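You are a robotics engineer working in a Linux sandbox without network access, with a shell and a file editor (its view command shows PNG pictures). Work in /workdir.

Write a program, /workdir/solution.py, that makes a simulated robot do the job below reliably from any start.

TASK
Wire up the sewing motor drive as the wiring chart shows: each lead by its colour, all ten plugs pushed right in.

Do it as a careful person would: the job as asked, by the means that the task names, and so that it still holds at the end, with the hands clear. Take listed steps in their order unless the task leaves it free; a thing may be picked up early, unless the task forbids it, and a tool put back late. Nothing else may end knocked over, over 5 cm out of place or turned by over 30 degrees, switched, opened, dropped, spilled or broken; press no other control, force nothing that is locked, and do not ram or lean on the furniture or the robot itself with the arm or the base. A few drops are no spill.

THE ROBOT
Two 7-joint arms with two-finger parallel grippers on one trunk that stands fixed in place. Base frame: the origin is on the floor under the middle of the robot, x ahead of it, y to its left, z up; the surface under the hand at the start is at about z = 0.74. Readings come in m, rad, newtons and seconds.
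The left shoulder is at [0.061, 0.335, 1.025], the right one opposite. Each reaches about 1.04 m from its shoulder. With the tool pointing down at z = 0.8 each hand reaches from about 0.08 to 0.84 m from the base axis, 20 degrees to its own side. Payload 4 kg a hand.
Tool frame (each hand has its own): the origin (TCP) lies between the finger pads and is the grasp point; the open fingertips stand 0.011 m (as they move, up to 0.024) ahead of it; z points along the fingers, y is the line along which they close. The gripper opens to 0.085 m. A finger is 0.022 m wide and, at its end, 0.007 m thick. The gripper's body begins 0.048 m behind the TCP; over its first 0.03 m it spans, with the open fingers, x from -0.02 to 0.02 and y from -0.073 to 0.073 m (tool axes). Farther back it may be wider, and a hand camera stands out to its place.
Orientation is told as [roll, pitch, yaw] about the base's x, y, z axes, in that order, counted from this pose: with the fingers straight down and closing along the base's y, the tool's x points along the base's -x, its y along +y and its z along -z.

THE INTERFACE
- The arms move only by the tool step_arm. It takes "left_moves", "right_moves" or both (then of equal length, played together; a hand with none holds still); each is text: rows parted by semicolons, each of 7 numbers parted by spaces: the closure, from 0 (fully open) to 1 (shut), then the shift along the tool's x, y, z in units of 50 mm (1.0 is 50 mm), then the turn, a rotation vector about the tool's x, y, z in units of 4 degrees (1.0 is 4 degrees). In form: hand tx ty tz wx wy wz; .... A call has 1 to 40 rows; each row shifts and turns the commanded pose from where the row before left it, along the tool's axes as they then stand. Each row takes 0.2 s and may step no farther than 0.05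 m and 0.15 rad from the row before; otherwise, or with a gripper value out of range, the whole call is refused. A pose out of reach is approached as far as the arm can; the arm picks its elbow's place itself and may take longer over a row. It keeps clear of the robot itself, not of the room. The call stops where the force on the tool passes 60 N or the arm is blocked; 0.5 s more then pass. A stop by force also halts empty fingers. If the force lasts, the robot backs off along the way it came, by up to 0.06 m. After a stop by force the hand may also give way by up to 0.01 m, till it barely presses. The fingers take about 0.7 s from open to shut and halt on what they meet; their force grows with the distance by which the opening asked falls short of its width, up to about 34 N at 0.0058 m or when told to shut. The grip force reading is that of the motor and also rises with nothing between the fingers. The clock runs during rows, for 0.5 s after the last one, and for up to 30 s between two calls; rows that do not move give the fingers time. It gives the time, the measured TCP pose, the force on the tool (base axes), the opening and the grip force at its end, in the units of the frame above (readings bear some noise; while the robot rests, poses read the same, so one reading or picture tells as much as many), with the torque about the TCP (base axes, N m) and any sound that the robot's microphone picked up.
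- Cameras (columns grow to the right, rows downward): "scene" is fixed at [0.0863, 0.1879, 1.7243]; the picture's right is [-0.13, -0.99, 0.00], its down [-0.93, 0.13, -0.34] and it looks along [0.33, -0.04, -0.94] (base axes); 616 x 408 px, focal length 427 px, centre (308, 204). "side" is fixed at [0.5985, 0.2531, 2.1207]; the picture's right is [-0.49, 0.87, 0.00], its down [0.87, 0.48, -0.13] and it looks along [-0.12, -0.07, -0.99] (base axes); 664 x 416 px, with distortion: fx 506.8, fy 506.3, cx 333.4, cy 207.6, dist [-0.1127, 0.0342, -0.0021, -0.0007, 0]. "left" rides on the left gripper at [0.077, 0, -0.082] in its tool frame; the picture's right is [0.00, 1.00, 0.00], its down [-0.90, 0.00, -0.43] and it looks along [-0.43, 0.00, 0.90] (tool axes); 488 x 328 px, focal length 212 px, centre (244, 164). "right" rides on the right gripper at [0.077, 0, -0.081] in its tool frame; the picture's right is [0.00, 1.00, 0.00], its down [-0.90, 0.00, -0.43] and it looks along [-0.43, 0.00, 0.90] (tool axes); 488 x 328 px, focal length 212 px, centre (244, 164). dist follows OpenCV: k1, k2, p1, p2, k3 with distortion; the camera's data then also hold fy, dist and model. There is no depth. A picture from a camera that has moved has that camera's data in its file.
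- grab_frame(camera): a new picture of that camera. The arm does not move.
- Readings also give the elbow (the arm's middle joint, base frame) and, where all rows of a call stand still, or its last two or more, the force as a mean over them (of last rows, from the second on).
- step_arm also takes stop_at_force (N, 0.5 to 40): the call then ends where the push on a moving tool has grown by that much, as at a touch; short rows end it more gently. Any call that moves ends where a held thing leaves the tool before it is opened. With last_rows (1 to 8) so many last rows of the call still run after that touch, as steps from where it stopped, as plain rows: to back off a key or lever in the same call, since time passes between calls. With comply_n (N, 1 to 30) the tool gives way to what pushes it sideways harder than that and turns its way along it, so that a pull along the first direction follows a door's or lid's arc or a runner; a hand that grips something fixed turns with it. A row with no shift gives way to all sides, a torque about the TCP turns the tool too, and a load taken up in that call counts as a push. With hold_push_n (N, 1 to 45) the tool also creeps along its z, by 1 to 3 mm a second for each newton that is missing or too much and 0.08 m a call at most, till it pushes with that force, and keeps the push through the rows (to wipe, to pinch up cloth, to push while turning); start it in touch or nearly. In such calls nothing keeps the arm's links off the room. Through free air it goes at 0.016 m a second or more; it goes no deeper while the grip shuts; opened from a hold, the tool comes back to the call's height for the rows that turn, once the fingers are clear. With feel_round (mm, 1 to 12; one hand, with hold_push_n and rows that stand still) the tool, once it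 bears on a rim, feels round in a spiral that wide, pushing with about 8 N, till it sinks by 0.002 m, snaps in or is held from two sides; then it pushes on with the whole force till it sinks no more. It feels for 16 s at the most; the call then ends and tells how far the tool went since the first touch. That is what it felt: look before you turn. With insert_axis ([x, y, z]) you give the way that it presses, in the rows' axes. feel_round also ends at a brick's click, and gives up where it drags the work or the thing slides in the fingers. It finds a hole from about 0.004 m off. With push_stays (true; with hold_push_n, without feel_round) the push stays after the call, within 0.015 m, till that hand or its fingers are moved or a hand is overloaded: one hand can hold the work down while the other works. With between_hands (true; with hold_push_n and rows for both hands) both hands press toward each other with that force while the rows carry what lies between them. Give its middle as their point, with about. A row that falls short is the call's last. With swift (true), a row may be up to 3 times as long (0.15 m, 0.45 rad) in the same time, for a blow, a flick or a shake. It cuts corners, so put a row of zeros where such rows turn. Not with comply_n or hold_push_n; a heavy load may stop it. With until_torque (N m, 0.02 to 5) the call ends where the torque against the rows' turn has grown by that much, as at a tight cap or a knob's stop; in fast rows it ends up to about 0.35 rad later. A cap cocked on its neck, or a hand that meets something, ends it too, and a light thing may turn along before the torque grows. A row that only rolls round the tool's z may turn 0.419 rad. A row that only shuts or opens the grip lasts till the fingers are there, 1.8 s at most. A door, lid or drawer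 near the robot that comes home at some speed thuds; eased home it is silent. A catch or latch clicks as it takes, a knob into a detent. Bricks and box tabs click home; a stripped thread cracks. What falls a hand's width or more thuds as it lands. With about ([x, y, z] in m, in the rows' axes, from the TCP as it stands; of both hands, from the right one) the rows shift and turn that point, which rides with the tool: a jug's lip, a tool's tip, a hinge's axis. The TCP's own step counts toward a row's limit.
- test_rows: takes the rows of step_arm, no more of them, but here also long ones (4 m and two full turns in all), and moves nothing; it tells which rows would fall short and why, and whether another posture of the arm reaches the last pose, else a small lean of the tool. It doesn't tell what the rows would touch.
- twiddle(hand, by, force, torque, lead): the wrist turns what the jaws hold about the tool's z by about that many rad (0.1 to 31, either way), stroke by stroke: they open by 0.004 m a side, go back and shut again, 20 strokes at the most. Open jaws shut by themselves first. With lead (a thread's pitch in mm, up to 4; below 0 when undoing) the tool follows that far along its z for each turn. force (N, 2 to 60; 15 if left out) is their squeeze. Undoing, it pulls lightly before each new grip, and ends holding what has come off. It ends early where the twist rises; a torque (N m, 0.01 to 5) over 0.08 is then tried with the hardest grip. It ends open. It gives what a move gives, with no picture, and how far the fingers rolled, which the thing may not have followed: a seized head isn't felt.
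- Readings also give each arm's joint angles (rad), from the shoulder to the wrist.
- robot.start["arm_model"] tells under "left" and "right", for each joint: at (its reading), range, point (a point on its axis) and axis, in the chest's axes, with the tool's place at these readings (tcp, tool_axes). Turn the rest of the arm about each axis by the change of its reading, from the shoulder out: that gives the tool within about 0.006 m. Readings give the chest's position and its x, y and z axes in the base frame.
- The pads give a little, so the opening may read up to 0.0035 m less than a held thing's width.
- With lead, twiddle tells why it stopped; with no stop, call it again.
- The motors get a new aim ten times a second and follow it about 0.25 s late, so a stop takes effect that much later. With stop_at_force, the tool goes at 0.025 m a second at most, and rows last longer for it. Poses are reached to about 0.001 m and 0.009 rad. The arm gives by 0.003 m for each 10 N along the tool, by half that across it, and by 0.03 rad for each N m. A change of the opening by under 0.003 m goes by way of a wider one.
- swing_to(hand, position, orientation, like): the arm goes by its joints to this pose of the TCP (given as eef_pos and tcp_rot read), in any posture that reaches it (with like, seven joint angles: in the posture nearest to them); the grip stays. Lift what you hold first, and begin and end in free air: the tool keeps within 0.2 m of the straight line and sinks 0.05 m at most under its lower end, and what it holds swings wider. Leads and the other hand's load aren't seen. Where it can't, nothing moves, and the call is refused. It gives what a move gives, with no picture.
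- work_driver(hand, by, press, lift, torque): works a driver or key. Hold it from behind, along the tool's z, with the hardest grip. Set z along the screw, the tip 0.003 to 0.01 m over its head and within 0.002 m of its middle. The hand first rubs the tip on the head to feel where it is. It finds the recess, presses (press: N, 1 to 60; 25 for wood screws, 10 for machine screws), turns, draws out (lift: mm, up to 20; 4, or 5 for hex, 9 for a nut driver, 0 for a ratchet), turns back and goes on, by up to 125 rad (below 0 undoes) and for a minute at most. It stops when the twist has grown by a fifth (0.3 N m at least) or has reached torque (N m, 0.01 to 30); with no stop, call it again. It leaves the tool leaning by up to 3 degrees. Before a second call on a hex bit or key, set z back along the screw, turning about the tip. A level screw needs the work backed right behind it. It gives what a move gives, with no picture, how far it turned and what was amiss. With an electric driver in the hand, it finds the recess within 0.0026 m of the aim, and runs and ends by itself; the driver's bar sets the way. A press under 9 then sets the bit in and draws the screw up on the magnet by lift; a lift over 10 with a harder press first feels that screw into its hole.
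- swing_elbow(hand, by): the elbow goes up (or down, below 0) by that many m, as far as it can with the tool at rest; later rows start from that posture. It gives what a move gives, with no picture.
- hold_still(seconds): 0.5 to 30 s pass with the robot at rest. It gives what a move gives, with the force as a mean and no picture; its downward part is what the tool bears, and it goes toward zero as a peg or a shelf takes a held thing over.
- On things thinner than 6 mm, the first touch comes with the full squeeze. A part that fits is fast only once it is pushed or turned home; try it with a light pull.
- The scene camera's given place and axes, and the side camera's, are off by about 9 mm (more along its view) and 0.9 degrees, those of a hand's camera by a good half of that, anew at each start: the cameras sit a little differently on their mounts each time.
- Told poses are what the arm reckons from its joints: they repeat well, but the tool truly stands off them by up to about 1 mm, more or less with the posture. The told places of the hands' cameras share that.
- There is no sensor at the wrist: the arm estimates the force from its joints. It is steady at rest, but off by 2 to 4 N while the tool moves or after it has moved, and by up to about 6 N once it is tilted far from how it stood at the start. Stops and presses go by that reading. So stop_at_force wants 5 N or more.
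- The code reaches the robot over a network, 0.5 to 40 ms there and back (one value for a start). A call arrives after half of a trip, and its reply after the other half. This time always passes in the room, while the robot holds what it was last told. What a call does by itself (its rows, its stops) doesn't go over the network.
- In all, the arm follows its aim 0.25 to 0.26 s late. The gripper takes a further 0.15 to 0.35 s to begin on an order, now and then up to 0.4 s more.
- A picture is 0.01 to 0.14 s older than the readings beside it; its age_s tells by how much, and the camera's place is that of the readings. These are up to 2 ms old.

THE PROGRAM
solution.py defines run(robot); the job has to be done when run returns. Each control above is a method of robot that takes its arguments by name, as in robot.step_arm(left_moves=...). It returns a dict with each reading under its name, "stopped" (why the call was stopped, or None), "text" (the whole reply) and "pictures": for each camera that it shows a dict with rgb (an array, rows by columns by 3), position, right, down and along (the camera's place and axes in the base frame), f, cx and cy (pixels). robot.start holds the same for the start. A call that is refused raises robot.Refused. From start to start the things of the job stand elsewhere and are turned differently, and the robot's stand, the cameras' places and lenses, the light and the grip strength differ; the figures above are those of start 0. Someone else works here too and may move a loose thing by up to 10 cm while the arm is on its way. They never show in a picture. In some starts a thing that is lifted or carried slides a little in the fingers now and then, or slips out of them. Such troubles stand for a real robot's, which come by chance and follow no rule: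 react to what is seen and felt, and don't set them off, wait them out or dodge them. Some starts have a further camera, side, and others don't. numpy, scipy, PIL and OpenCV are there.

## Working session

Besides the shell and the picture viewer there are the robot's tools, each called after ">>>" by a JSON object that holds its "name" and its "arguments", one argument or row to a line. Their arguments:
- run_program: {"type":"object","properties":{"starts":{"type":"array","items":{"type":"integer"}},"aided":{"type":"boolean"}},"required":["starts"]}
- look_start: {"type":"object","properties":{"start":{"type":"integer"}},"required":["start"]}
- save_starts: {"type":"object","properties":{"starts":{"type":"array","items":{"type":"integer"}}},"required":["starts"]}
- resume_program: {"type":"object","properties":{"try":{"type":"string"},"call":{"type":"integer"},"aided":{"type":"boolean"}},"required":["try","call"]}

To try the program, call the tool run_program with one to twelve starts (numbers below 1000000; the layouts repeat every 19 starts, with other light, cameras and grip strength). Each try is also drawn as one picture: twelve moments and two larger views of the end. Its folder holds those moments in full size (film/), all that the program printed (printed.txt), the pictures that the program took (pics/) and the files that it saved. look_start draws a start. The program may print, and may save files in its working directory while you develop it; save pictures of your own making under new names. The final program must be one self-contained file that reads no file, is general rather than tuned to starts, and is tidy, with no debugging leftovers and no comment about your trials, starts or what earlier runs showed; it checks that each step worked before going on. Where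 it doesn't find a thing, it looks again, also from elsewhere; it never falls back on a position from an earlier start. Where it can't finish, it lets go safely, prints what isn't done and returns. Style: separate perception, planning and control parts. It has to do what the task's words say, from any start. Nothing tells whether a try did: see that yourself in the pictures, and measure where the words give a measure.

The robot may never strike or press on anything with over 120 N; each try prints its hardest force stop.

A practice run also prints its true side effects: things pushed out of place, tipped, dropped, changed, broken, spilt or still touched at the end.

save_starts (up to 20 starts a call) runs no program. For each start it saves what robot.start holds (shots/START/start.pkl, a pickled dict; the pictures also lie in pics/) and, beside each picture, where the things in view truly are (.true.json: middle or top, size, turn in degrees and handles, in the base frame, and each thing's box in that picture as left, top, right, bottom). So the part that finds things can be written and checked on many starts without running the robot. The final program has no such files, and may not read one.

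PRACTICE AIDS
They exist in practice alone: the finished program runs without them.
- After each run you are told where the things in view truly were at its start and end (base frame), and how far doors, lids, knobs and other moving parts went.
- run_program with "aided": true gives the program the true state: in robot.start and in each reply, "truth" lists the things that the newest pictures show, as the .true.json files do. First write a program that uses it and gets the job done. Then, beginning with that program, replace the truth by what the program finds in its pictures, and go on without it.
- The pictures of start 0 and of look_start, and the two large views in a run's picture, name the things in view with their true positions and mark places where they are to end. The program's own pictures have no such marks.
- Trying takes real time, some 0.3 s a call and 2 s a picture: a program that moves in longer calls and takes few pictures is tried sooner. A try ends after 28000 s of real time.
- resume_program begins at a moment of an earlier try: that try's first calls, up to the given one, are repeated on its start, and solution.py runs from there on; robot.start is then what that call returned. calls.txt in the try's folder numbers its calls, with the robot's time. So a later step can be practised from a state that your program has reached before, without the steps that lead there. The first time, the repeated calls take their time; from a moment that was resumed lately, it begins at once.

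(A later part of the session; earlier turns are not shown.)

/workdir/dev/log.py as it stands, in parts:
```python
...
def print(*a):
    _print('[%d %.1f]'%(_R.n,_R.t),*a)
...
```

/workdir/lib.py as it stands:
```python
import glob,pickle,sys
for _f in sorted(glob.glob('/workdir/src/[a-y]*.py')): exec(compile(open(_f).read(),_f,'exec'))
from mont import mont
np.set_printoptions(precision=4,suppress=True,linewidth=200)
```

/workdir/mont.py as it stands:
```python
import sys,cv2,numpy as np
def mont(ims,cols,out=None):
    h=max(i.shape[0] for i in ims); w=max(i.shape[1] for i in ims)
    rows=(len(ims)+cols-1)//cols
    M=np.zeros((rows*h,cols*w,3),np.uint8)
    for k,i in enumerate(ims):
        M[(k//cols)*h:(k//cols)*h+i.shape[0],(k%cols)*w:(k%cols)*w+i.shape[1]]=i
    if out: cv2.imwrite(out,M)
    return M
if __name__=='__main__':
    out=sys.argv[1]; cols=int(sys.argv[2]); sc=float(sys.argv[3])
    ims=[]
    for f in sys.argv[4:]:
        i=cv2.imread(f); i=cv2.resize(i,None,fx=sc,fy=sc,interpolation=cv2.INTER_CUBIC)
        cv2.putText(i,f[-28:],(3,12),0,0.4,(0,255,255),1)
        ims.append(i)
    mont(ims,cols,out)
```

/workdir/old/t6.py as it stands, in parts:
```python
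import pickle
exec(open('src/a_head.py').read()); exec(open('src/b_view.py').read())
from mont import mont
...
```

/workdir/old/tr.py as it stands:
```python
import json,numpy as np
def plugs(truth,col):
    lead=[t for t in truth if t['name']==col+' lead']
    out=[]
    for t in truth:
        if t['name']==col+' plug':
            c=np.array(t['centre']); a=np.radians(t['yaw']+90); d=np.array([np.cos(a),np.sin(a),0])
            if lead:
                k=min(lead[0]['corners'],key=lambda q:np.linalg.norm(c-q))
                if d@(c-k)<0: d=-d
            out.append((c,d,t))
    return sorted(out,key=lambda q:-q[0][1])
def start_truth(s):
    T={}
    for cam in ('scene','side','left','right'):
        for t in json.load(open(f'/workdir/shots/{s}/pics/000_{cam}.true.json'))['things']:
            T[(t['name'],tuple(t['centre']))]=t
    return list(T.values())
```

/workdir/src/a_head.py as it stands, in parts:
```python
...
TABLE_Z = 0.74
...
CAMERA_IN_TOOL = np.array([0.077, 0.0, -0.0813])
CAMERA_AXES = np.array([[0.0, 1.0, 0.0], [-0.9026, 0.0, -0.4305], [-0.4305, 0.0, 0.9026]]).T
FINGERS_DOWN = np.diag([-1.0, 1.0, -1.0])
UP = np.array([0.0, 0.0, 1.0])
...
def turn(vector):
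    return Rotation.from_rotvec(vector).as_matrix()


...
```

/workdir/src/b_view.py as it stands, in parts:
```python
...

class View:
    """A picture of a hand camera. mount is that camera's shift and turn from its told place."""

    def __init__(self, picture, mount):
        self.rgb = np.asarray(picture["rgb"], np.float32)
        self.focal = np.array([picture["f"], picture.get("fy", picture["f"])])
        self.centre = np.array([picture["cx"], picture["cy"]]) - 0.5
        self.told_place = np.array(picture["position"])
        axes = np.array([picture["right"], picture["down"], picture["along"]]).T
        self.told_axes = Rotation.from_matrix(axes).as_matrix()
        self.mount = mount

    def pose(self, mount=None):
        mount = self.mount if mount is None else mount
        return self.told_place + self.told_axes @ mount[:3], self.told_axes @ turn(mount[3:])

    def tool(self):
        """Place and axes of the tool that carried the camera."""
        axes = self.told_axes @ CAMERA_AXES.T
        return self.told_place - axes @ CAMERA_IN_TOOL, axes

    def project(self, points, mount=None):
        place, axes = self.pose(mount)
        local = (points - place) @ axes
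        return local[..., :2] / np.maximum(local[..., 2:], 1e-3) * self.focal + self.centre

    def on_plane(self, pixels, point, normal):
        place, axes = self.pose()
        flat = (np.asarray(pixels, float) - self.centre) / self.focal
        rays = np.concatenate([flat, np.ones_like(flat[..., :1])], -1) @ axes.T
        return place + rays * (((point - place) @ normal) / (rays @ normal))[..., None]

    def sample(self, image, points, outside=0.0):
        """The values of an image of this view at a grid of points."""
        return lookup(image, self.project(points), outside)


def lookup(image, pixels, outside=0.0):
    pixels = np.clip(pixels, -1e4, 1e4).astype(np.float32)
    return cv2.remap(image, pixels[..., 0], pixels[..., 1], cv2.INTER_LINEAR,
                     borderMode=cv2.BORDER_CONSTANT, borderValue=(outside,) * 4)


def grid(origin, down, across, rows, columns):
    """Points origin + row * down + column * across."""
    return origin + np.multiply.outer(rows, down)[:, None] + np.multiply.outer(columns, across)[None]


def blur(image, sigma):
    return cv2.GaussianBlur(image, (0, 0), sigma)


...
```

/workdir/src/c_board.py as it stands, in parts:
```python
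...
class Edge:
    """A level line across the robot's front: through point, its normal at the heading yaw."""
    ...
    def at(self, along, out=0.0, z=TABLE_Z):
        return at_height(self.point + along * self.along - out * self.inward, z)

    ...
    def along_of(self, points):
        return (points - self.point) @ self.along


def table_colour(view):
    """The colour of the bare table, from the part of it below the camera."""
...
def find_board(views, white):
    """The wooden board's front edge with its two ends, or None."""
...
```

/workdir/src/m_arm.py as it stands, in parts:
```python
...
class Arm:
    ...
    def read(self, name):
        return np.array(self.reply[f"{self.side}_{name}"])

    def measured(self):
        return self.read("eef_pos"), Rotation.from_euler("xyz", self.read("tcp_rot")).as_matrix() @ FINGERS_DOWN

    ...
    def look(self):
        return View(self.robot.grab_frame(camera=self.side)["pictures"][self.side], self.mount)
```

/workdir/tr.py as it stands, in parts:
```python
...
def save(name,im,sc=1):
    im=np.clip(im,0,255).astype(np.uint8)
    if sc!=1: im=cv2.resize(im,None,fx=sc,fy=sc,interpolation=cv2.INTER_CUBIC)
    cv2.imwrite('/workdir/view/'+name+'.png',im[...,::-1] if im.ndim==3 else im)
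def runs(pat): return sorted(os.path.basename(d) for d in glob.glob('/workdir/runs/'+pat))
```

```bash
cd /workdir && python3 - <<'E'
s=open('src/b_view.py').read()
a=s.index('class View'); b=s.index('    def on_plane')
s=s[:a]+'''class View:
    """A picture taken with the tool at place and axes. mount: the camera's shift and turn on the hand."""

    def __init__(self, picture, place, axes, mount):
        self.rgb = np.asarray(picture["rgb"], np.float32)
        self.focal = np.array([picture["f"], picture.get("fy", picture["f"])])
        self.centre = np.array([picture["cx"], picture["cy"]]) - 0.5
        self.place, self.axes, self.mount = place, axes, mount

    def pose(self, mount=None):
        """Place and axes of the camera."""
        mount = self.mount if mount is None else mount
        return self.place + self.axes @ (CAMERA_IN_TOOL + mount[:3]), self.axes @ CAMERA_AXES @ turn(mount[3:])

    def project(self, points, mount=None):
        place, axes = self.pose(mount)
        local = (points - place) @ axes
        return local[..., :2] / np.maximum(local[..., 2:], 1e-3) * self.focal + self.centre

    def project_own(self, points, mount=None):
        """Pixels of points that are given in the tool frame."""
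        return self.project(self.place + points @ self.axes.T, mount)

'''+s[b:]
open('src/b_view.py','w').write(s)
s=open('src/m_arm.py').read()
s=s.replace('''        return View(self.robot.grab_frame(camera=self.side)["pictures"][self.side], self.mount)''','''        picture = self.robot.grab_frame(camera=self.side)["pictures"][self.side]
        return View(picture, *self.measured(), self.mount)''')
open('src/m_arm.py','w').write(s)
E
cat >> lib.py <<'E'
from tr import *
def load(run,mount=None):
    """views of a logged run, with .n (call), .truth, .file"""
    mount=np.zeros(6) if mount is None else mount
    L=pickle.load(open(f'/workdir/runs/{run}/log.pkl','rb'))
    files=sorted(glob.glob(f'/workdir/runs/{run}/pics/*_left.png'))
    grabs=[e for e in L if e[1]=='grab_frame']
    files=files[len(files)-len(grabs):]
    out=[];last=None
    for n,name,k,e in L:
        if 'left_eef_pos' in e: last=e
        if name=='grab_frame':
            p=dict(e['pictures']['left']); f=files[len(out)]; p['rgb']=cv2.imread(f)[...,::-1]
            v=View(p,np.array(last['left_eef_pos']),Rotation.from_euler('xyz',last['left_tcp_rot']).as_matrix()@FINGERS_DOWN,mount)
            v.n=n; v.truth=e.get('truth'); v.file=f; v.reply=last; out.append(v)
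    return out
E
cat > src/d_fingers.py <<'E'


# ------------------------------------------------------------------ perception: the camera's place on the hand

def pad_outline():
    """Points on the outline of the open finger pads (tool frame), and points just outside of them."""
    half, inner, outer, tip, root = 0.011, 0.0426, 0.0501, 0.011, -0.0265
    edges = [((half, inner + 0.002, tip), (half, outer - 0.002, tip), (0, 0, 1), 6),
             ((0.008, inner, tip), (-0.007, inner, tip), (0, -1, 0), 6),
             ((-half, inner, 0.005), (-half, inner, -0.024), (0, -1, 0), 8),
             ((-half, inner + 0.001, root), (-half, inner + 0.003, root), (0, 0, -1), 2),
             ((half, outer, 0.009), (half, outer, 0.004), (0, 1, 0), 4)]
    points = np.vstack([np.linspace(first, last, count) for first, last, _, count in edges])
    along = np.vstack([np.tile(np.subtract(last, first), (count, 1)) for first, last, _, count in edges])
    outward = np.vstack([np.tile(out, (count, 1)) for _, _, out, count in edges])
    return [np.vstack([part, part * [1, -1, 1]]) for part in (points, along, outward * 0.001)]


def find_pads(views):
    """The pads' outline in pictures of the open hand: tool points, their pixels and the outline's normals."""
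    view = views[0]
    grey = blur(np.mean([each.rgb.mean(2) for each in views], 0), 0.7)
    points, along, outward = pad_outline()
    pixels = view.project_own(points)
    normals = (view.project_own(points + 0.01 * along) - pixels) @ [[0, 1], [-1, 0]]
    normals *= np.sign(np.sum(normals * (view.project_own(points + outward) - pixels), 1, keepdims=True))
    normals /= np.linalg.norm(normals, axis=1, keepdims=True)

    span = np.arange(-0.018, 0.0181, 0.0012)
    shifts = np.stack(np.meshgrid(span, span, span), -1).reshape(-1, 1, 3)
    tried = view.project_own(points - shifts, np.zeros(6))
    shade = np.log(grey + 10)
    contrast = lookup(shade, tried + 2 * normals) - lookup(shade, tried - 2 * normals)
    mount = np.r_[shifts[np.argmax(np.minimum(contrast, 0.9).sum(1)), 0], 0, 0, 0]

    for reach in (3.0, 2.0):
        steps = np.arange(-reach, reach + 0.01, 0.1)
        lines = view.project_own(points, mount)[:, None] + steps[:, None] * normals[:, None]
        slope = lookup(grey, lines + 0.7 * normals[:, None]) - lookup(grey, lines - 0.7 * normals[:, None])
        weight = np.maximum(slope - 0.6 * slope.max(1, keepdims=True), 1e-9)
        pads = points, (lines * weight[..., None]).sum(1) / weight.sum(1, keepdims=True), normals
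        mount = least_squares(lambda tried_mount: mount_misfit(view, pads, tried_mount), mount,
                              loss="soft_l1", x_scale=0.005).x
    return pads, mount


def mount_misfit(view, pads, mount):
    points, pixels, normals = pads
    off = np.sum((view.project_own(points, mount) - pixels) * normals, 1)
    return np.r_[off / 0.7, mount[:3] / 0.005, mount[3:] / 0.007]
E
python3 - <<'E'
from lib import *
R=[]
for r in runs('00[78]*'):
    V=load(r)
    pads,m=find_pads(V)
    res=mount_misfit(V[0],pads,m)[:-6]*0.7
    R.append(res)
    print(r,(m*1000).round(1),res.std().round(2))
R=np.array(R)
print(R.mean(0).reshape(2,-1).round(1)); print(R.std(0).reshape(2,-1).round(1))
E
```

```text
007_start13 [-1.9 -3.1 -6.9 49.  -2.9  0.2] 0.87
007_start21 [-1.1  3.5 -4.5 84.6  0.2  3.4] 0.67
007_start4 [-4.2  3.1  4.6  7.9 -0.5  6.2] 0.82
008_start10 [-3.  -3.8  0.4 63.5  2.8  5. ] 0.79
008_start19 [-9.8  7.6  3.9 66.5  1.3 -1.3] 0.81
008_start2 [-2.8  0.1 -3.2 59.6 -1.5 -0.4] 0.82
008_start20 [-1.7  2.2 -1.7 53.5  3.  -6.8] 0.78
008_start23 [-5.5 -1.1 -2.2 63.9 -5.8 -0.9] 0.76
008_start28 [-12.8  -1.7  -1.7  87.2   3.2   0.2] 0.7
008_start3 [  0.5  -0.7 -11.9  87.8  -2.9   3. ] 0.6
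008_start30 [-6.2 -1.3  3.  57.1 -4.1  2.5] 0.8
008_start5 [ 2.4 -5.7 -6.6 49.6 -3.8 -3.5] 0.73
008_start6 [-4.9 -3.1  0.8 71.  -2.5 -1.9] 0.77
008_start7 [-4.4  3.3 -3.8 55.5  1.4  5.9] 0.85
008_start8 [-3.8 -1.4  0.8 12.8  3.2 -3.4] 0.65
[[ 0.4  0.6  0.7  0.5  0.5  0.4 -0.5 -0.7 -0.8 -0.9 -0.9 -0.3  1.3  1.1  1.   0.8  0.6  0.4  0.2  0.2 -0.7  0.7 -0.2 -0.1  0.   0.3]
 [ 0.5  0.7  0.6  0.4  0.5  0.3 -0.4 -0.6 -0.7 -0.8 -0.8 -0.2  1.2  1.1  1.   0.8  0.6  0.4  0.2  0.2 -0.3  0.8  0.   0.1  0.2  0.3]]
[[0.5 0.2 0.4 0.5 0.4 0.4 0.5 0.5 0.5 0.5 0.5 0.4 0.4 0.4 0.3 0.3 0.2 0.2 0.2 0.4 1.1 0.6 0.7 0.6 0.5 0.5]
 [0.5 0.5 0.5 0.5 0.5 0.6 0.6 0.5 0.5 0.6 0.5 0.3 0.4 0.4 0.3 0.2 0.2 0.1 0.2 0.4 0.9 0.5 0.6 0.6 0.6 0.5]]
```

```bash
cd /workdir && python3 - <<'E'
from lib import *
import lib
def mm(view,pads,mount):
    points, pixels, normals = pads
    off = np.sum((view.project_own(points, mount) - pixels) * normals, 1)
    return np.r_[off / 0.7, mount[:3] / 0.005, mount[3:] / 0.001]
lib.mount_misfit=mm
R=[];ims=[]
for r in runs('00[78]*'):
    V=load(r)
    pads,m=find_pads(V)
    res=mm(V[0],pads,m)[:-6]*0.7
    R.append(res)
    print(r,(m*1000).round(1),res.std().round(2))
    if r in('008_start5','008_start23','008_start19'):
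        v=V[0]; v.mount=m
        g=np.mean([p.rgb for p in V],0); g=(g/255)**0.6*300
        sc=7
        o=np.round(v.project_own(np.array([0,0.046,0.]))-[25,35]).astype(int)
        im=cv2.resize(np.clip(g[o[1]:o[1]+115,o[0]:o[0]+75],0,255).astype(np.uint8),None,fx=sc,fy=sc,interpolation=cv2.INTER_CUBIC)
        C=np.array([[x,y,z] for x in(-.011,.011) for y in(.0426,.0501) for z in(-.0265,.011)])
        u=(v.project_own(C)-o+0.5)*sc-0.5
        for a in range(8):
            for b in(1,2,4):
                if not a&b: cv2.line(im,tuple(u[a].astype(int)),tuple(u[a|b].astype(int)),(255,0,0),1)
        for p in pads[1]: cv2.circle(im,tuple(((p-o+.5)*sc-.5).astype(int)),2,(0,0,255),-1)
        ims.append(im)
save('a',mont(ims,3))
R=np.array(R)
print(R.mean(0).reshape(2,-1).round(1)); print(R.std(0).reshape(2,-1).round(1))
E
```

```text
007_start13 [ 2.6 -3.3 -3.4  0.1 -0.3 -0.2] 1.0
007_start21 [6.2 3.4 1.9 0.3 0.1 0.3] 0.76
007_start4 [-3.8  2.7  5.1  0.   0.4  0.6] 0.73
008_start10 [ 2.1 -3.7  5.1  0.3  0.3  0.8] 0.97
008_start19 [-4.6  7.8  8.3  0.4 -0.  -0.3] 0.95
008_start2 [ 2.2 -0.1  1.4  0.3 -0.3 -0.4] 0.98
008_start20 [ 2.6  2.8  2.5  0.3  0.1 -0.4] 0.95
008_start23 [-0.2 -1.7  2.9  0.3  0.   0.1] 0.98
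008_start28 [-5.4 -1.3  3.9  0.4 -0.1 -0.1] 0.88
008_start3 [ 8.5 -1.2 -5.   0.3  0.   0.2] 0.71
008_start30 [-1.7 -1.9  6.9  0.3 -0.   0.2] 0.93
008_start5 [ 6.8 -6.  -2.5  0.2 -0.1 -0.5] 0.94
008_start6 [ 0.9 -3.4  5.9  0.3 -0.3 -0.6] 0.97
008_start7 [ 0.3  3.3  0.3  0.3 -0.   0.4] 0.88
008_start8 [-2.9 -0.9  1.7  0.2 -0.  -0.3] 0.63
[[ 0.4  0.7  0.7  0.6  0.6  0.5 -0.8 -0.9 -0.8 -0.8 -0.8 -0.1  1.2  1.2  1.2  1.2  1.3  1.3  1.3  1.2  0.3  0.1  0.2  0.2  0.3  0.4]
 [ 0.5  0.7  0.6  0.5  0.6  0.6 -0.6 -0.7 -0.7 -0.7 -0.6 -0.1  1.2  1.2  1.2  1.2  1.2  1.3  1.3  1.4  0.3  0.2  0.4  0.5  0.4  0.5]]
[[0.4 0.4 0.5 0.4 0.4 0.4 0.6 0.5 0.5 0.5 0.5 0.3 0.4 0.5 0.5 0.5 0.5 0.5 0.5 0.8 1.  1.3 0.7 0.6 0.4 0.6]
 [0.6 0.5 0.7 0.6 0.5 0.5 0.8 0.6 0.6 0.6 0.5 0.3 0.4 0.4 0.4 0.4 0.5 0.5 0.5 0.6 0.7 0.7 0.4 0.5 0.5 0.5]]
```

View /workdir/view/a.png

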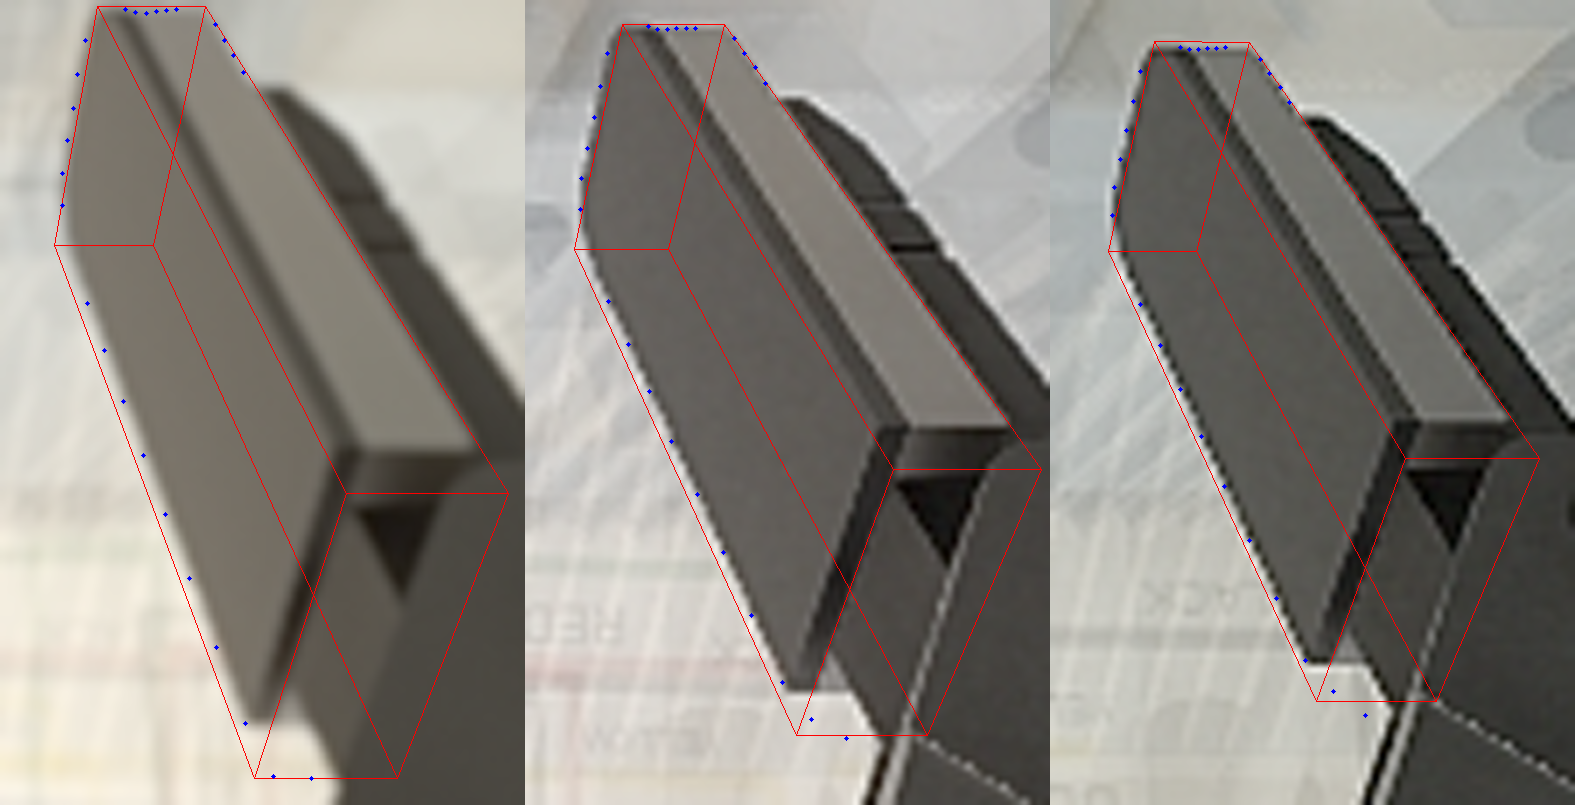

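```bash
cd /workdir && sed -i 's/0.0501, 0.011, -0.0265/0.0501, 0.011, -0.0245/; s/(-half, inner, -0.024)/(-half, inner, -0.022)/' src/d_fingers.py && python3 - <<'E'
from lib import *
ims=[]
for r in ['008_start19','008_start28','008_start5','008_start23','008_start30','007_start13']:
    V=load(r)
    pads,m=find_pads(V)
    print(r,(m*1000).round(1))
    for v in V: v.mount=m
    e=find_board(V[:1],table_colour(V[0])); print(e)
    rows=[]
    for v,c in zip(V[2:8],np.linspace(e.right+0.09,e.left-0.07,6)):
        pts=grid(e.at(c,-0.006,0.),UP,e.along,np.arange(0.81,0.755,-0.0005),np.arange(0.07,-0.07,-0.0005))
        rows.append(255*(v.sample(v.rgb,pts)/255)**0.7)
    ims.append(np.hstack(rows[::-1]))
save('a',np.vstack(ims))
E
```

```text
008_start19 [-9.5  7.6  3.5 64.5  0.9 -2.8]
Edge(point=array([0.482 , 0.0494, 0.74  ]), yaw=np.float64(0.008726646259971648), left=np.float64(0.3980000000000009), right=np.float64(-0.21799999999999964))
008_start28 [-12.9  -1.5  -2.   89.    1.9   0.7]
Edge(point=array([0.528 , 0.0502, 0.74  ]), yaw=np.float64(-0.008726646259971648), left=np.float64(0.2880000000000008), right=np.float64(-0.3179999999999997))
008_start5 [ 2.1 -5.3 -7.3 54.5 -7.2 -3.7]
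Edge(point=array([0.486 , 0.0506, 0.74  ]), yaw=np.float64(-0.008726646259971648), left=np.float64(0.34200000000000086), right=np.float64(-0.2719999999999997))
008_start23 [-5.1 -1.3 -1.5 58.7 -3.4  0.4]
Edge(point=array([0.626 , 0.0507, 0.74  ]), yaw=np.float64(0.008726646259971648), left=np.float64(0.2860000000000008), right=np.float64(-0.3119999999999997))
008_start30 [-7.8 -1.9  0.9 77.8  1.4  4.1]
Edge(point=array([0.48, 0.05, 0.74]), yaw=np.float64(0.0), left=np.float64(0.2940000000000008), right=np.float64(-0.32399999999999973))
007_start13 [-4.2 -3.1 -9.9 75.6 -1.5  2.3]
Edge(point=array([0.626, 0.05 , 0.74 ]), yaw=np.float64(0.0), left=np.float64(0.33400000000000085), right=np.float64(-0.2639999999999997))
```

View /workdir/view/a.png

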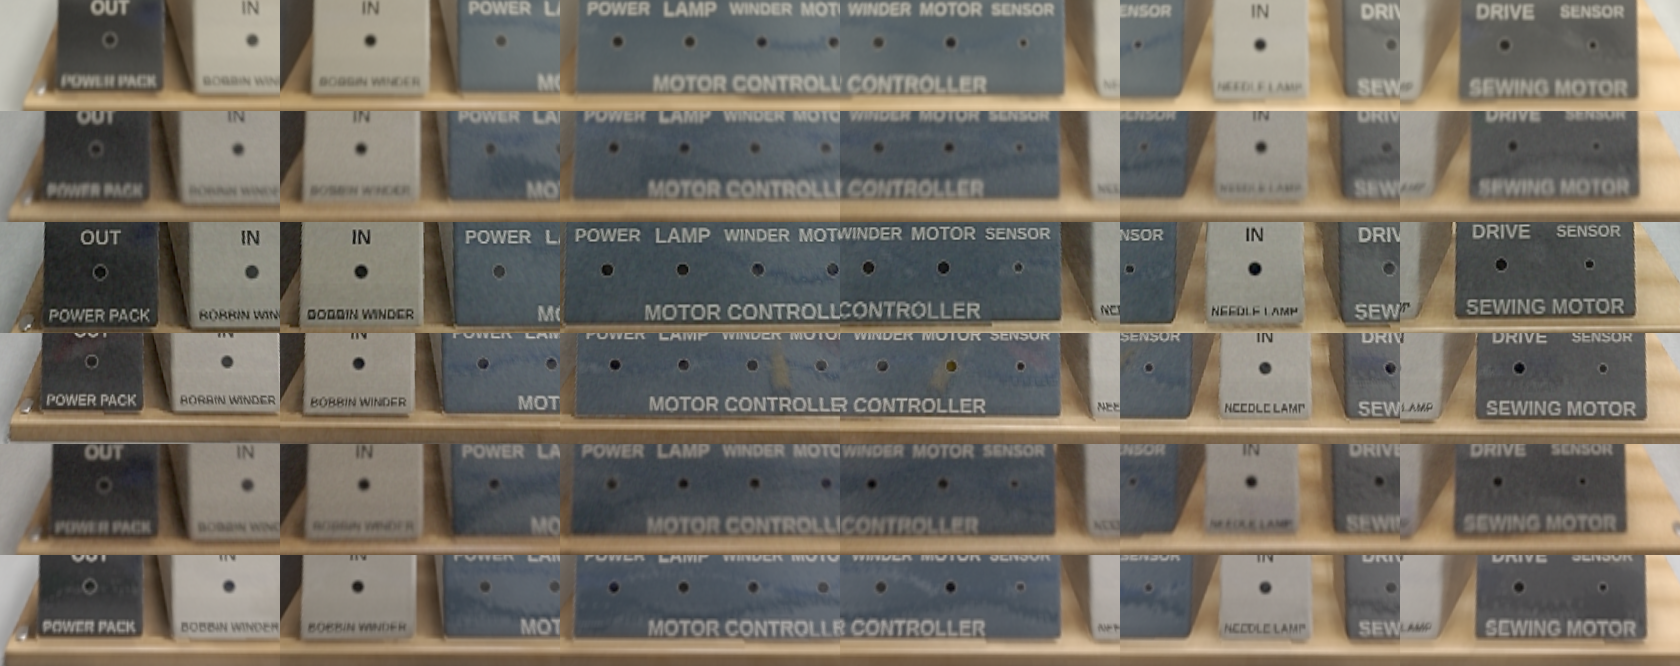

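```bash
cd /workdir && cat > src/e_sockets.py <<'E'


# ------------------------------------------------------------------ perception: the sockets

def ring(inner, outer):
    """A filter that averages between two radii (pixels)."""
    span = np.arange(-np.ceil(outer) - 1, np.ceil(outer) + 2)
    radius = np.hypot(*np.meshgrid(span, span))
    weight = np.clip(radius - inner + 0.5, 0, 1) * np.clip(outer - radius + 0.5, 0, 1)
    return (weight / weight.sum()).astype(np.float32)


def peak_near(image, row, column):
    """The middle of the hill that a pixel lies on, to a fraction of a pixel."""
    span = np.arange(-4, 5)
    for _ in range(3):
        patch = cv2.getRectSubPix(image, (9, 9), (float(column), float(row)))
        weight = np.maximum(patch - 0.6 * patch.max(), 1e-9)
        row, column = row + weight.sum(1) @ span / weight.sum(), column + weight.sum(0) @ span / weight.sum()
    return row, column


def find_holes(view, face):
    """Round holes in plain surroundings on the plane of the fronts: their places and how clear they are."""
    step = 0.0005
    corner = face.at(face.along_of(view.place) - 0.125, 0.0, TABLE_Z + 0.012)
    points = grid(corner, UP, face.along, np.arange(0, 0.06, step), np.arange(0, 0.25, step))
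    shade = np.log(view.sample(view.rgb.mean(2), points) + 25)
    contrast = np.max([cv2.filter2D(shade, -1, ring(radius, radius + 2)) - cv2.filter2D(shade, -1, ring(-1, radius - 2))
                       for radius in (4.0, 6.0)], 0)
    rough = np.sqrt(cv2.filter2D((blur(shade, 1.5) - blur(shade, 4.0)) ** 2, -1, ring(13, 19)))
    clarity = np.minimum(contrast, 0.4) / (rough + 0.01)
    holes = []
    for row, column in np.argwhere((contrast == ndimage.maximum_filter(contrast, 13)) & (clarity > 3)):
        exact = np.array(peak_near(contrast, row, column)) * step
        holes.append((corner + exact[0] * UP + exact[1] * face.along, clarity[row, column]))
    return holes


def find_sockets(views, face, count):
    """Sightings (view, pixel, socket) of the row of sockets, numbered from the left, or None."""
    seen = [(view, point, clarity) for view in views for point, clarity in find_holes(view, face)
            if face.right < face.along_of(point) < face.left]
    if len(seen) < count:
        return None
    points, clarity = np.array([each[1] for each in seen]), np.array([each[2] for each in seen])
    along = face.along_of(points)
    lines = [np.abs(points[:, 2] - z - slope * (along - along.mean())) < 0.002
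             for z in np.arange(TABLE_Z + 0.015, TABLE_Z + 0.07, 0.001) for slope in np.arange(-0.03, 0.031, 0.005)]
    row = np.flatnonzero(max(lines, key=lambda inside: clarity[inside].sum()))
    row = row[np.argsort(-along[row])]
    groups = np.split(row, np.flatnonzero(np.diff(along[row]) < -0.008) + 1)
    strength = np.array([clarity[group].sum() for group in groups] + [0.0])
    order = np.argsort(-strength)
    if len(groups) < count or strength[order[count]] > 0.7 * strength[order[count - 1]]:
        return None
    return [(seen[index][0], seen[index][0].project(points[index]), socket)
            for socket, group in enumerate(sorted(order[:count])) for index in groups[group]]


def adjust(sightings, face, pads, mount):
    """Fit the camera's mount, the plane of the fronts and the sockets to all sightings and to the pads."""
    count = sightings[-1][2] + 1
    first = {socket: view.on_plane(pixel, face.point, face.inward) for view, pixel, socket in sightings}
    start = np.array([[face.along_of(first[socket]), first[socket][2]] for socket in range(count)])

    def unpack(values):
        plane = Edge(face.at(0.0, values[6]), face.yaw + values[7], face.left, face.right)
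        return values[:6], plane, np.array([plane.at(along, 0.0, z) for along, z in values[8:].reshape(-1, 2)])

    def misfit(values):
        tried, _, sockets = unpack(values)
        off = np.array([view.project(sockets[socket], tried) - pixel for view, pixel, socket in sightings])
        return np.r_[off.ravel() / 0.5, np.diff(sockets[:, 2]) / 0.0005, mount_misfit(sightings[0][0], pads, tried)]

    fit = least_squares(misfit, np.r_[mount, 0.0, 0.0, start.ravel()], loss="soft_l1", x_scale=0.005)
    return (*unpack(fit.x), np.median(np.abs(fit.fun[:2 * len(sightings)])))
E
cat > t1.py <<'E'
from lib import *
import lib
def mm(view,pads,mount):
    points, pixels, normals = pads
    off = np.sum((view.project_own(points, mount) - pixels) * normals, 1)
    return np.r_[off / 0.7, mount[:3] / 0.005, mount[3:] / [0.001,0.005,0.005]]
lib.mount_misfit=mm
D={}
for r in runs('00[78]*'):
    V=load(r)
    pads,m=find_pads(V)
    for v in V: v.mount=m
    e=find_board(V[:1],table_colour(V[0]))
    face=Edge(e.at(0,-0.006),e.yaw,e.left,e.right)
    S=find_sockets(V[2:8],face,10)
    if S is None: print(r,'none',[len(find_holes(v,face)) for v in V[2:8]]); continue
    m2,pl,so,res=adjust(S,face,pads,m)
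    print(r,np.bincount([s[2] for s in S]),(m2*1000).round(1),'edge %.4f face %.4f yaw %.4f z %.4f+-%.4f y0 %.4f res %.2f'%(e.point[0],so[:,0].mean(),pl.yaw,so[:,2].mean(),so[:,2].std(),so[:,1].mean(),res), (np.diff(so[:,1])*-1000).round(1))
    D[r]=([(V.index(v),p,k) for v,p,k in S],pads,m2,so)
pickle.dump(D,open('cal.pkl','wb'))
E
python3 t1.py
```

```text
007_start13 [2 3 2 3 3 3 3 3 2 2] [ 2.8 -3.2 -4.5  0.3  0.2  3.4] edge 0.6520 face 0.6534 yaw -0.0030 z 0.7805+-0.0002 y0 0.0846 res 0.26 [80.7 72.9 39.8 40.1 39.8 39.9 67.  71.6 48. ]
007_start21 [2 2 2 3 3 2 3 3 2 2] [ 6.2  4.   1.7  0.3 -2.7  5.5] edge 0.5020 face 0.5042 yaw -0.0019 z 0.7807+-0.0001 y0 0.0354 res 0.27 [80.3 73.  40.1 40.  40.1 39.8 67.  72.2 47.7]
007_start4 [2 2 2 3 3 2 3 3 2 2] [-2.4  2.3  6.2  0.3  5.2  3. ] edge 0.6480 face 0.6532 yaw 0.0001 z 0.7801+-0.0001 y0 0.0353 res 0.35 [80.1 72.9 40.  40.2 39.8 40.1 67.  72.2 48. ]
008_start10 [ 4  5  6  7 11  8 32  8 14  9] [ 2.1 -3.6  5.1  0.3  2.4  7.1] edge 0.5520 face 0.5562 yaw -0.0098 z 0.7963+-0.0009 y0 0.0482 res 2.83 [72.2 60.5 24.7 29.6 51.3 49.4 83.2 73.  48.8]
008_start19 [2 3 2 3 3 3 3 3 2 2] [-4.5  8.1  7.7  0.4 -2.6  0. ] edge 0.5000 face 0.5034 yaw 0.0024 z 0.7802+-0.0002 y0 0.1359 res 0.23 [79.5 73.2 40.1 40.4 39.6 40.1 66.9 72.2 48. ]
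008_start2 [ 3  4  7  5 19  7 32  8 12  6] [ 2.4  0.3  0.7  0.3 -2.9  0.6] edge 0.5020 face 0.5086 yaw 0.0074 z 0.7956+-0.0011 y0 0.0657 res 2.65 [15.6 74.  58.9 43.  62.6 47.6 87.4 75.1 44.6]
008_start20 none [74, 83, 84, 74, 68, 47]
008_start23 [ 4  6  6  7 11  3 34  6 11  7] [-0.2 -0.7  2.4  0.3 -7.6  2.3] edge 0.6500 face 0.6582 yaw 0.0120 z 0.7946+-0.0013 y0 0.0509 res 2.50 [69.8 61.3 25.2 29.8 43.3 52.1 90.5 71.  42.8]
008_start28 [2 3 2 3 2 3 3 3 2 2] [-5.5 -1.8  3.6  0.4  3.9 -2. ] edge 0.5540 face 0.5546 yaw -0.0037 z 0.7801+-0.0002 y0 0.0341 res 0.20 [80.3 73.  40.  40.  40.1 40.  67.  71.8 48.1]
008_start3 none [62, 63, 68, 57, 57, 49]
008_start30 [2 3 2 3 3 3 3 3 2 2] [-1.6 -1.8  6.2  0.4  0.4  2.4] edge 0.5000 face 0.5047 yaw 0.0035 z 0.7804+-0.0001 y0 0.0358 res 0.41 [79.5 73.3 40.1 40.1 40.  40.1 67.2 72.  48.1]
008_start5 none [81, 79, 83, 70, 87, 47]
008_start6 [2 3 2 3 2 3 3 3 2 2] [ 1.  -3.2  5.5  0.3 -2.8 -1.3] edge 0.5040 face 0.5043 yaw 0.0006 z 0.7810+-0.0001 y0 0.0356 res 0.39 [79.6 73.2 39.9 39.9 39.9 40.4 66.7 72.2 48.1]
008_start7 [ 6  5  5  7  7  3 39  9 11  7] [0.4 3.3 0.1 0.3 3.4 9.2] edge 0.6020 face 0.6055 yaw 0.0032 z 0.7979+-0.0006 y0 0.0533 res 2.02 [74.  65.8 22.2 24.1 13.6 76.2 99.2 71.3 49.6]
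008_start8 [2 3 2 3 2 3 3 3 2 2] [-1.5 -0.6  3.   0.3 -1.9  1.4] edge 0.5540 face 0.5547 yaw -0.0006 z 0.7809+-0.0003 y0 0.0355 res 0.32 [80.7 72.4 40.1 40.  40.2 39.7 67.5 71.5 48. ]
```

```bash
cd /workdir && cat > t2.py <<'E'
from lib import *
Y=np.array([0.2575,0.1775,0.1045,0.0645,0.0245,-0.0155,-0.0555,-0.1225,-0.1945,-0.2425])
for r in runs('00[78]*'):
    V=load(r)
    pads,m=find_pads(V); m[3:]=0
    import lib
    m=least_squares(lambda t: mount_misfit(V[0],pads,np.r_[t,0,0,0]),m[:3],loss='soft_l1',x_scale=0.005).x; m=np.r_[m,0,0,0]
    for v in V: v.mount=m
    e=find_board(V[:1],table_colour(V[0]))
    y0=round((e.at(e.left)[1]-0.345)/0.05)*0.05+0.035
    face=Edge(np.array([round((e.point[0]-0.003)/0.05)*0.05+0.005,0.05,0.74]),0,e.left,e.right)
    T=[[] for k in Y];F=[]
    for v in V[2:8]:
        for p,c in find_holes(v,face):
            d=np.hypot(p[1]-Y-y0,p[2]-0.781)
            if d.min()<0.004: T[d.argmin()].append(c)
            else: F.append((round(c,1),round(p[2],3)))
    print(r,[round(float(max(t,default=0)),1) for t in T],round(float(min(min(t,default=0) for t in T)),1),len(F),[(round(float(a),1),float(b)) for a,b in sorted(F)[::-1][:4]])
E
python3 t2.py; sed -i 's/rough = np.sqrt(cv2.filter2D((blur(shade, 1.5) - blur(shade, 4.0)) \*\* 2, -1, ring(13, 19)))/rough = np.sqrt(np.maximum(cv2.filter2D(shade ** 2, -1, ring(11, 19)) - cv2.filter2D(shade, -1, ring(11, 19)) ** 2, 0))/; s/clarity > 3/clarity > 2/' src/e_sockets.py; python3 t2.py
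```

```text
007_start13 [10.5, 18.3, 19.5, 21.3, 19.5, 16.8, 20.4, 16.6, 19.2, 26.0] 8.1 304 [(9.2, 0.758), (8.7, 0.757), (8.2, 0.799), (8.2, 0.798)]
007_start21 [11.0, 17.0, 19.0, 22.5, 21.8, 21.3, 20.9, 16.7, 19.6, 19.5] 3.4 215 [(10.4, 0.796), (9.8, 0.796), (9.5, 0.796), (9.3, 0.796)]
007_start4 [13.3, 15.7, 20.5, 23.6, 24.2, 21.9, 21.5, 15.5, 16.9, 30.6] 3.2 343 [(7.8, 0.798), (7.5, 0.81), (7.4, 0.799), (7.4, 0.794)]
008_start10 [19.7, 25.8, 20.4, 19.8, 17.3, 14.8, 25.8, 12.6, 16.5, 29.4] 7.9 411 [(9.3, 0.799), (8.5, 0.796), (8.2, 0.793), (7.1, 0.799)]
008_start19 [13.6, 16.5, 28.0, 27.6, 24.6, 23.1, 24.5, 16.7, 23.3, 19.0] 6.8 213 [(23.8, 0.779), (12.6, 0.795), (10.1, 0.795), (9.9, 0.795)]
008_start2 [18.1, 13.1, 21.8, 24.1, 18.6, 19.8, 17.7, 13.6, 18.2, 26.5] 3.5 382 [(7.8, 0.759), (7.6, 0.758), (7.4, 0.759), (7.0, 0.798)]
008_start20 [8.9, 13.9, 15.6, 15.3, 17.6, 14.9, 19.0, 14.8, 18.5, 19.1] 3.1 366 [(8.4, 0.758), (7.8, 0.76), (7.7, 0.761), (6.7, 0.758)]
008_start23 [12.3, 13.2, 16.5, 17.0, 17.2, 16.4, 16.9, 15.8, 16.3, 20.3] 10.6 393 [(17.0, 0.777), (15.7, 0.778), (15.2, 0.778), (14.5, 0.777)]
008_start28 [12.8, 17.0, 19.7, 17.8, 19.7, 17.4, 14.7, 17.1, 18.8, 13.3] 4.7 225 [(11.6, 0.797), (9.9, 0.796), (9.9, 0.796), (9.7, 0.795)]
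008_start3 [14.0, 15.9, 20.0, 22.5, 23.4, 19.2, 18.0, 16.7, 25.0, 22.7] 6.8 334 [(9.0, 0.759), (8.6, 0.757), (8.5, 0.777), (7.9, 0.758)]
008_start30 [11.9, 16.0, 17.5, 18.5, 19.6, 18.6, 16.5, 15.7, 16.3, 18.4] 8.1 229 [(10.0, 0.796), (9.6, 0.796), (9.2, 0.796), (9.1, 0.795)]
008_start5 [15.3, 14.0, 19.4, 19.9, 17.8, 15.9, 15.8, 12.9, 18.4, 18.8] 7.5 425 [(7.4, 0.755), (6.8, 0.8), (6.7, 0.797), (6.6, 0.798)]
008_start6 [11.1, 17.0, 18.0, 19.8, 21.1, 17.9, 20.9, 17.8, 19.2, 17.9] 8.2 316 [(8.6, 0.8), (8.5, 0.8), (8.4, 0.795), (8.2, 0.8)]
008_start7 [16.5, 14.0, 26.6, 24.4, 21.4, 22.0, 18.6, 14.3, 20.9, 19.5] 6.5 381 [(7.6, 0.758), (7.2, 0.757), (7.0, 0.759), (6.9, 0.8)]
008_start8 [20.7, 13.6, 25.8, 23.6, 27.1, 25.8, 25.8, 14.5, 29.4, 31.0] 3.8 380 [(8.0, 0.785), (7.5, 0.813), (7.2, 0.799), (7.1, 0.776)]
007_start13 [7.0, 18.8, 7.1, 10.4, 7.6, 7.1, 10.6, 20.9, 8.9, 6.7] 2.9 57 [(4.0, 0.798), (3.9, 0.799), (3.7, 0.8), (3.6, 0.799)]
007_start21 [8.6, 19.5, 7.9, 12.2, 9.3, 12.2, 9.0, 14.3, 5.8, 9.8] 3.6 13 [(4.3, 0.8), (4.0, 0.799), (4.0, 0.796), (3.9, 0.796)]
007_start4 [7.3, 18.9, 8.6, 12.9, 14.5, 15.6, 8.5, 19.0, 6.6, 21.4] 5.4 38 [(3.6, 0.798), (3.2, 0.799), (3.0, 0.81), (2.7, 0.799)]
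008_start10 [10.6, 17.4, 10.3, 11.5, 8.3, 7.7, 9.3, 15.3, 7.1, 20.7] 4.2 50 [(5.5, 0.799), (4.1, 0.796), (3.4, 0.793), (2.7, 0.8)]
008_start19 [8.9, 24.1, 17.3, 12.8, 10.9, 10.6, 12.5, 23.1, 19.1, 5.8] 3.0 34 [(23.1, 0.779), (5.1, 0.795), (4.5, 0.798), (4.4, 0.799)]
008_start2 [10.1, 18.8, 10.7, 16.3, 9.4, 7.4, 8.8, 13.8, 9.3, 16.2] 3.1 70 [(3.1, 0.759), (3.0, 0.758), (2.8, 0.8), (2.8, 0.759)]
008_start20 [4.5, 13.4, 6.9, 9.2, 8.6, 8.2, 9.4, 16.2, 8.0, 11.2] 2.7 52 [(3.4, 0.758), (3.0, 0.76), (2.8, 0.801), (2.8, 0.758)]
008_start23 [5.5, 13.7, 9.5, 8.2, 9.0, 7.7, 7.5, 17.5, 9.5, 12.6] 4.0 43 [(10.0, 0.797), (7.9, 0.777), (7.8, 0.778), (7.4, 0.777)]
008_start28 [7.2, 19.9, 9.5, 8.3, 10.8, 9.5, 7.2, 15.8, 11.3, 6.5] 3.4 26 [(4.7, 0.8), (4.5, 0.798), (3.7, 0.796), (3.7, 0.796)]
008_start3 [7.0, 15.6, 12.2, 13.0, 7.6, 10.5, 7.2, 9.1, 11.4, 11.3] 3.3 57 [(8.4, 0.777), (3.6, 0.8), (3.5, 0.759), (3.4, 0.8)]
008_start30 [6.1, 16.3, 8.1, 10.1, 7.8, 9.4, 6.1, 13.5, 9.4, 9.9] 2.5 24 [(4.0, 0.799), (3.9, 0.796), (3.9, 0.796), (3.6, 0.799)]
008_start5 [8.9, 14.0, 9.5, 10.9, 8.2, 9.7, 8.4, 13.9, 10.6, 9.3] 3.9 32 [(2.6, 0.758), (2.5, 0.811), (2.4, 0.801), (2.3, 0.798)]
008_start6 [6.1, 13.6, 9.7, 12.4, 8.5, 9.7, 8.5, 14.6, 7.2, 10.1] 3.0 45 [(4.3, 0.8), (4.0, 0.8), (4.0, 0.8), (3.8, 0.8)]
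008_start7 [9.4, 18.9, 10.8, 15.8, 10.8, 14.7, 9.8, 14.8, 11.5, 7.3] 2.9 50 [(3.8, 0.795), (2.7, 0.8), (2.7, 0.799), (2.7, 0.758)]
008_start8 [12.0, 14.8, 14.3, 11.7, 12.4, 15.1, 10.2, 12.1, 13.0, 18.0] 5.3 30 [(3.3, 0.776), (2.6, 0.785), (2.4, 0.813), (2.4, 0.801)]
```

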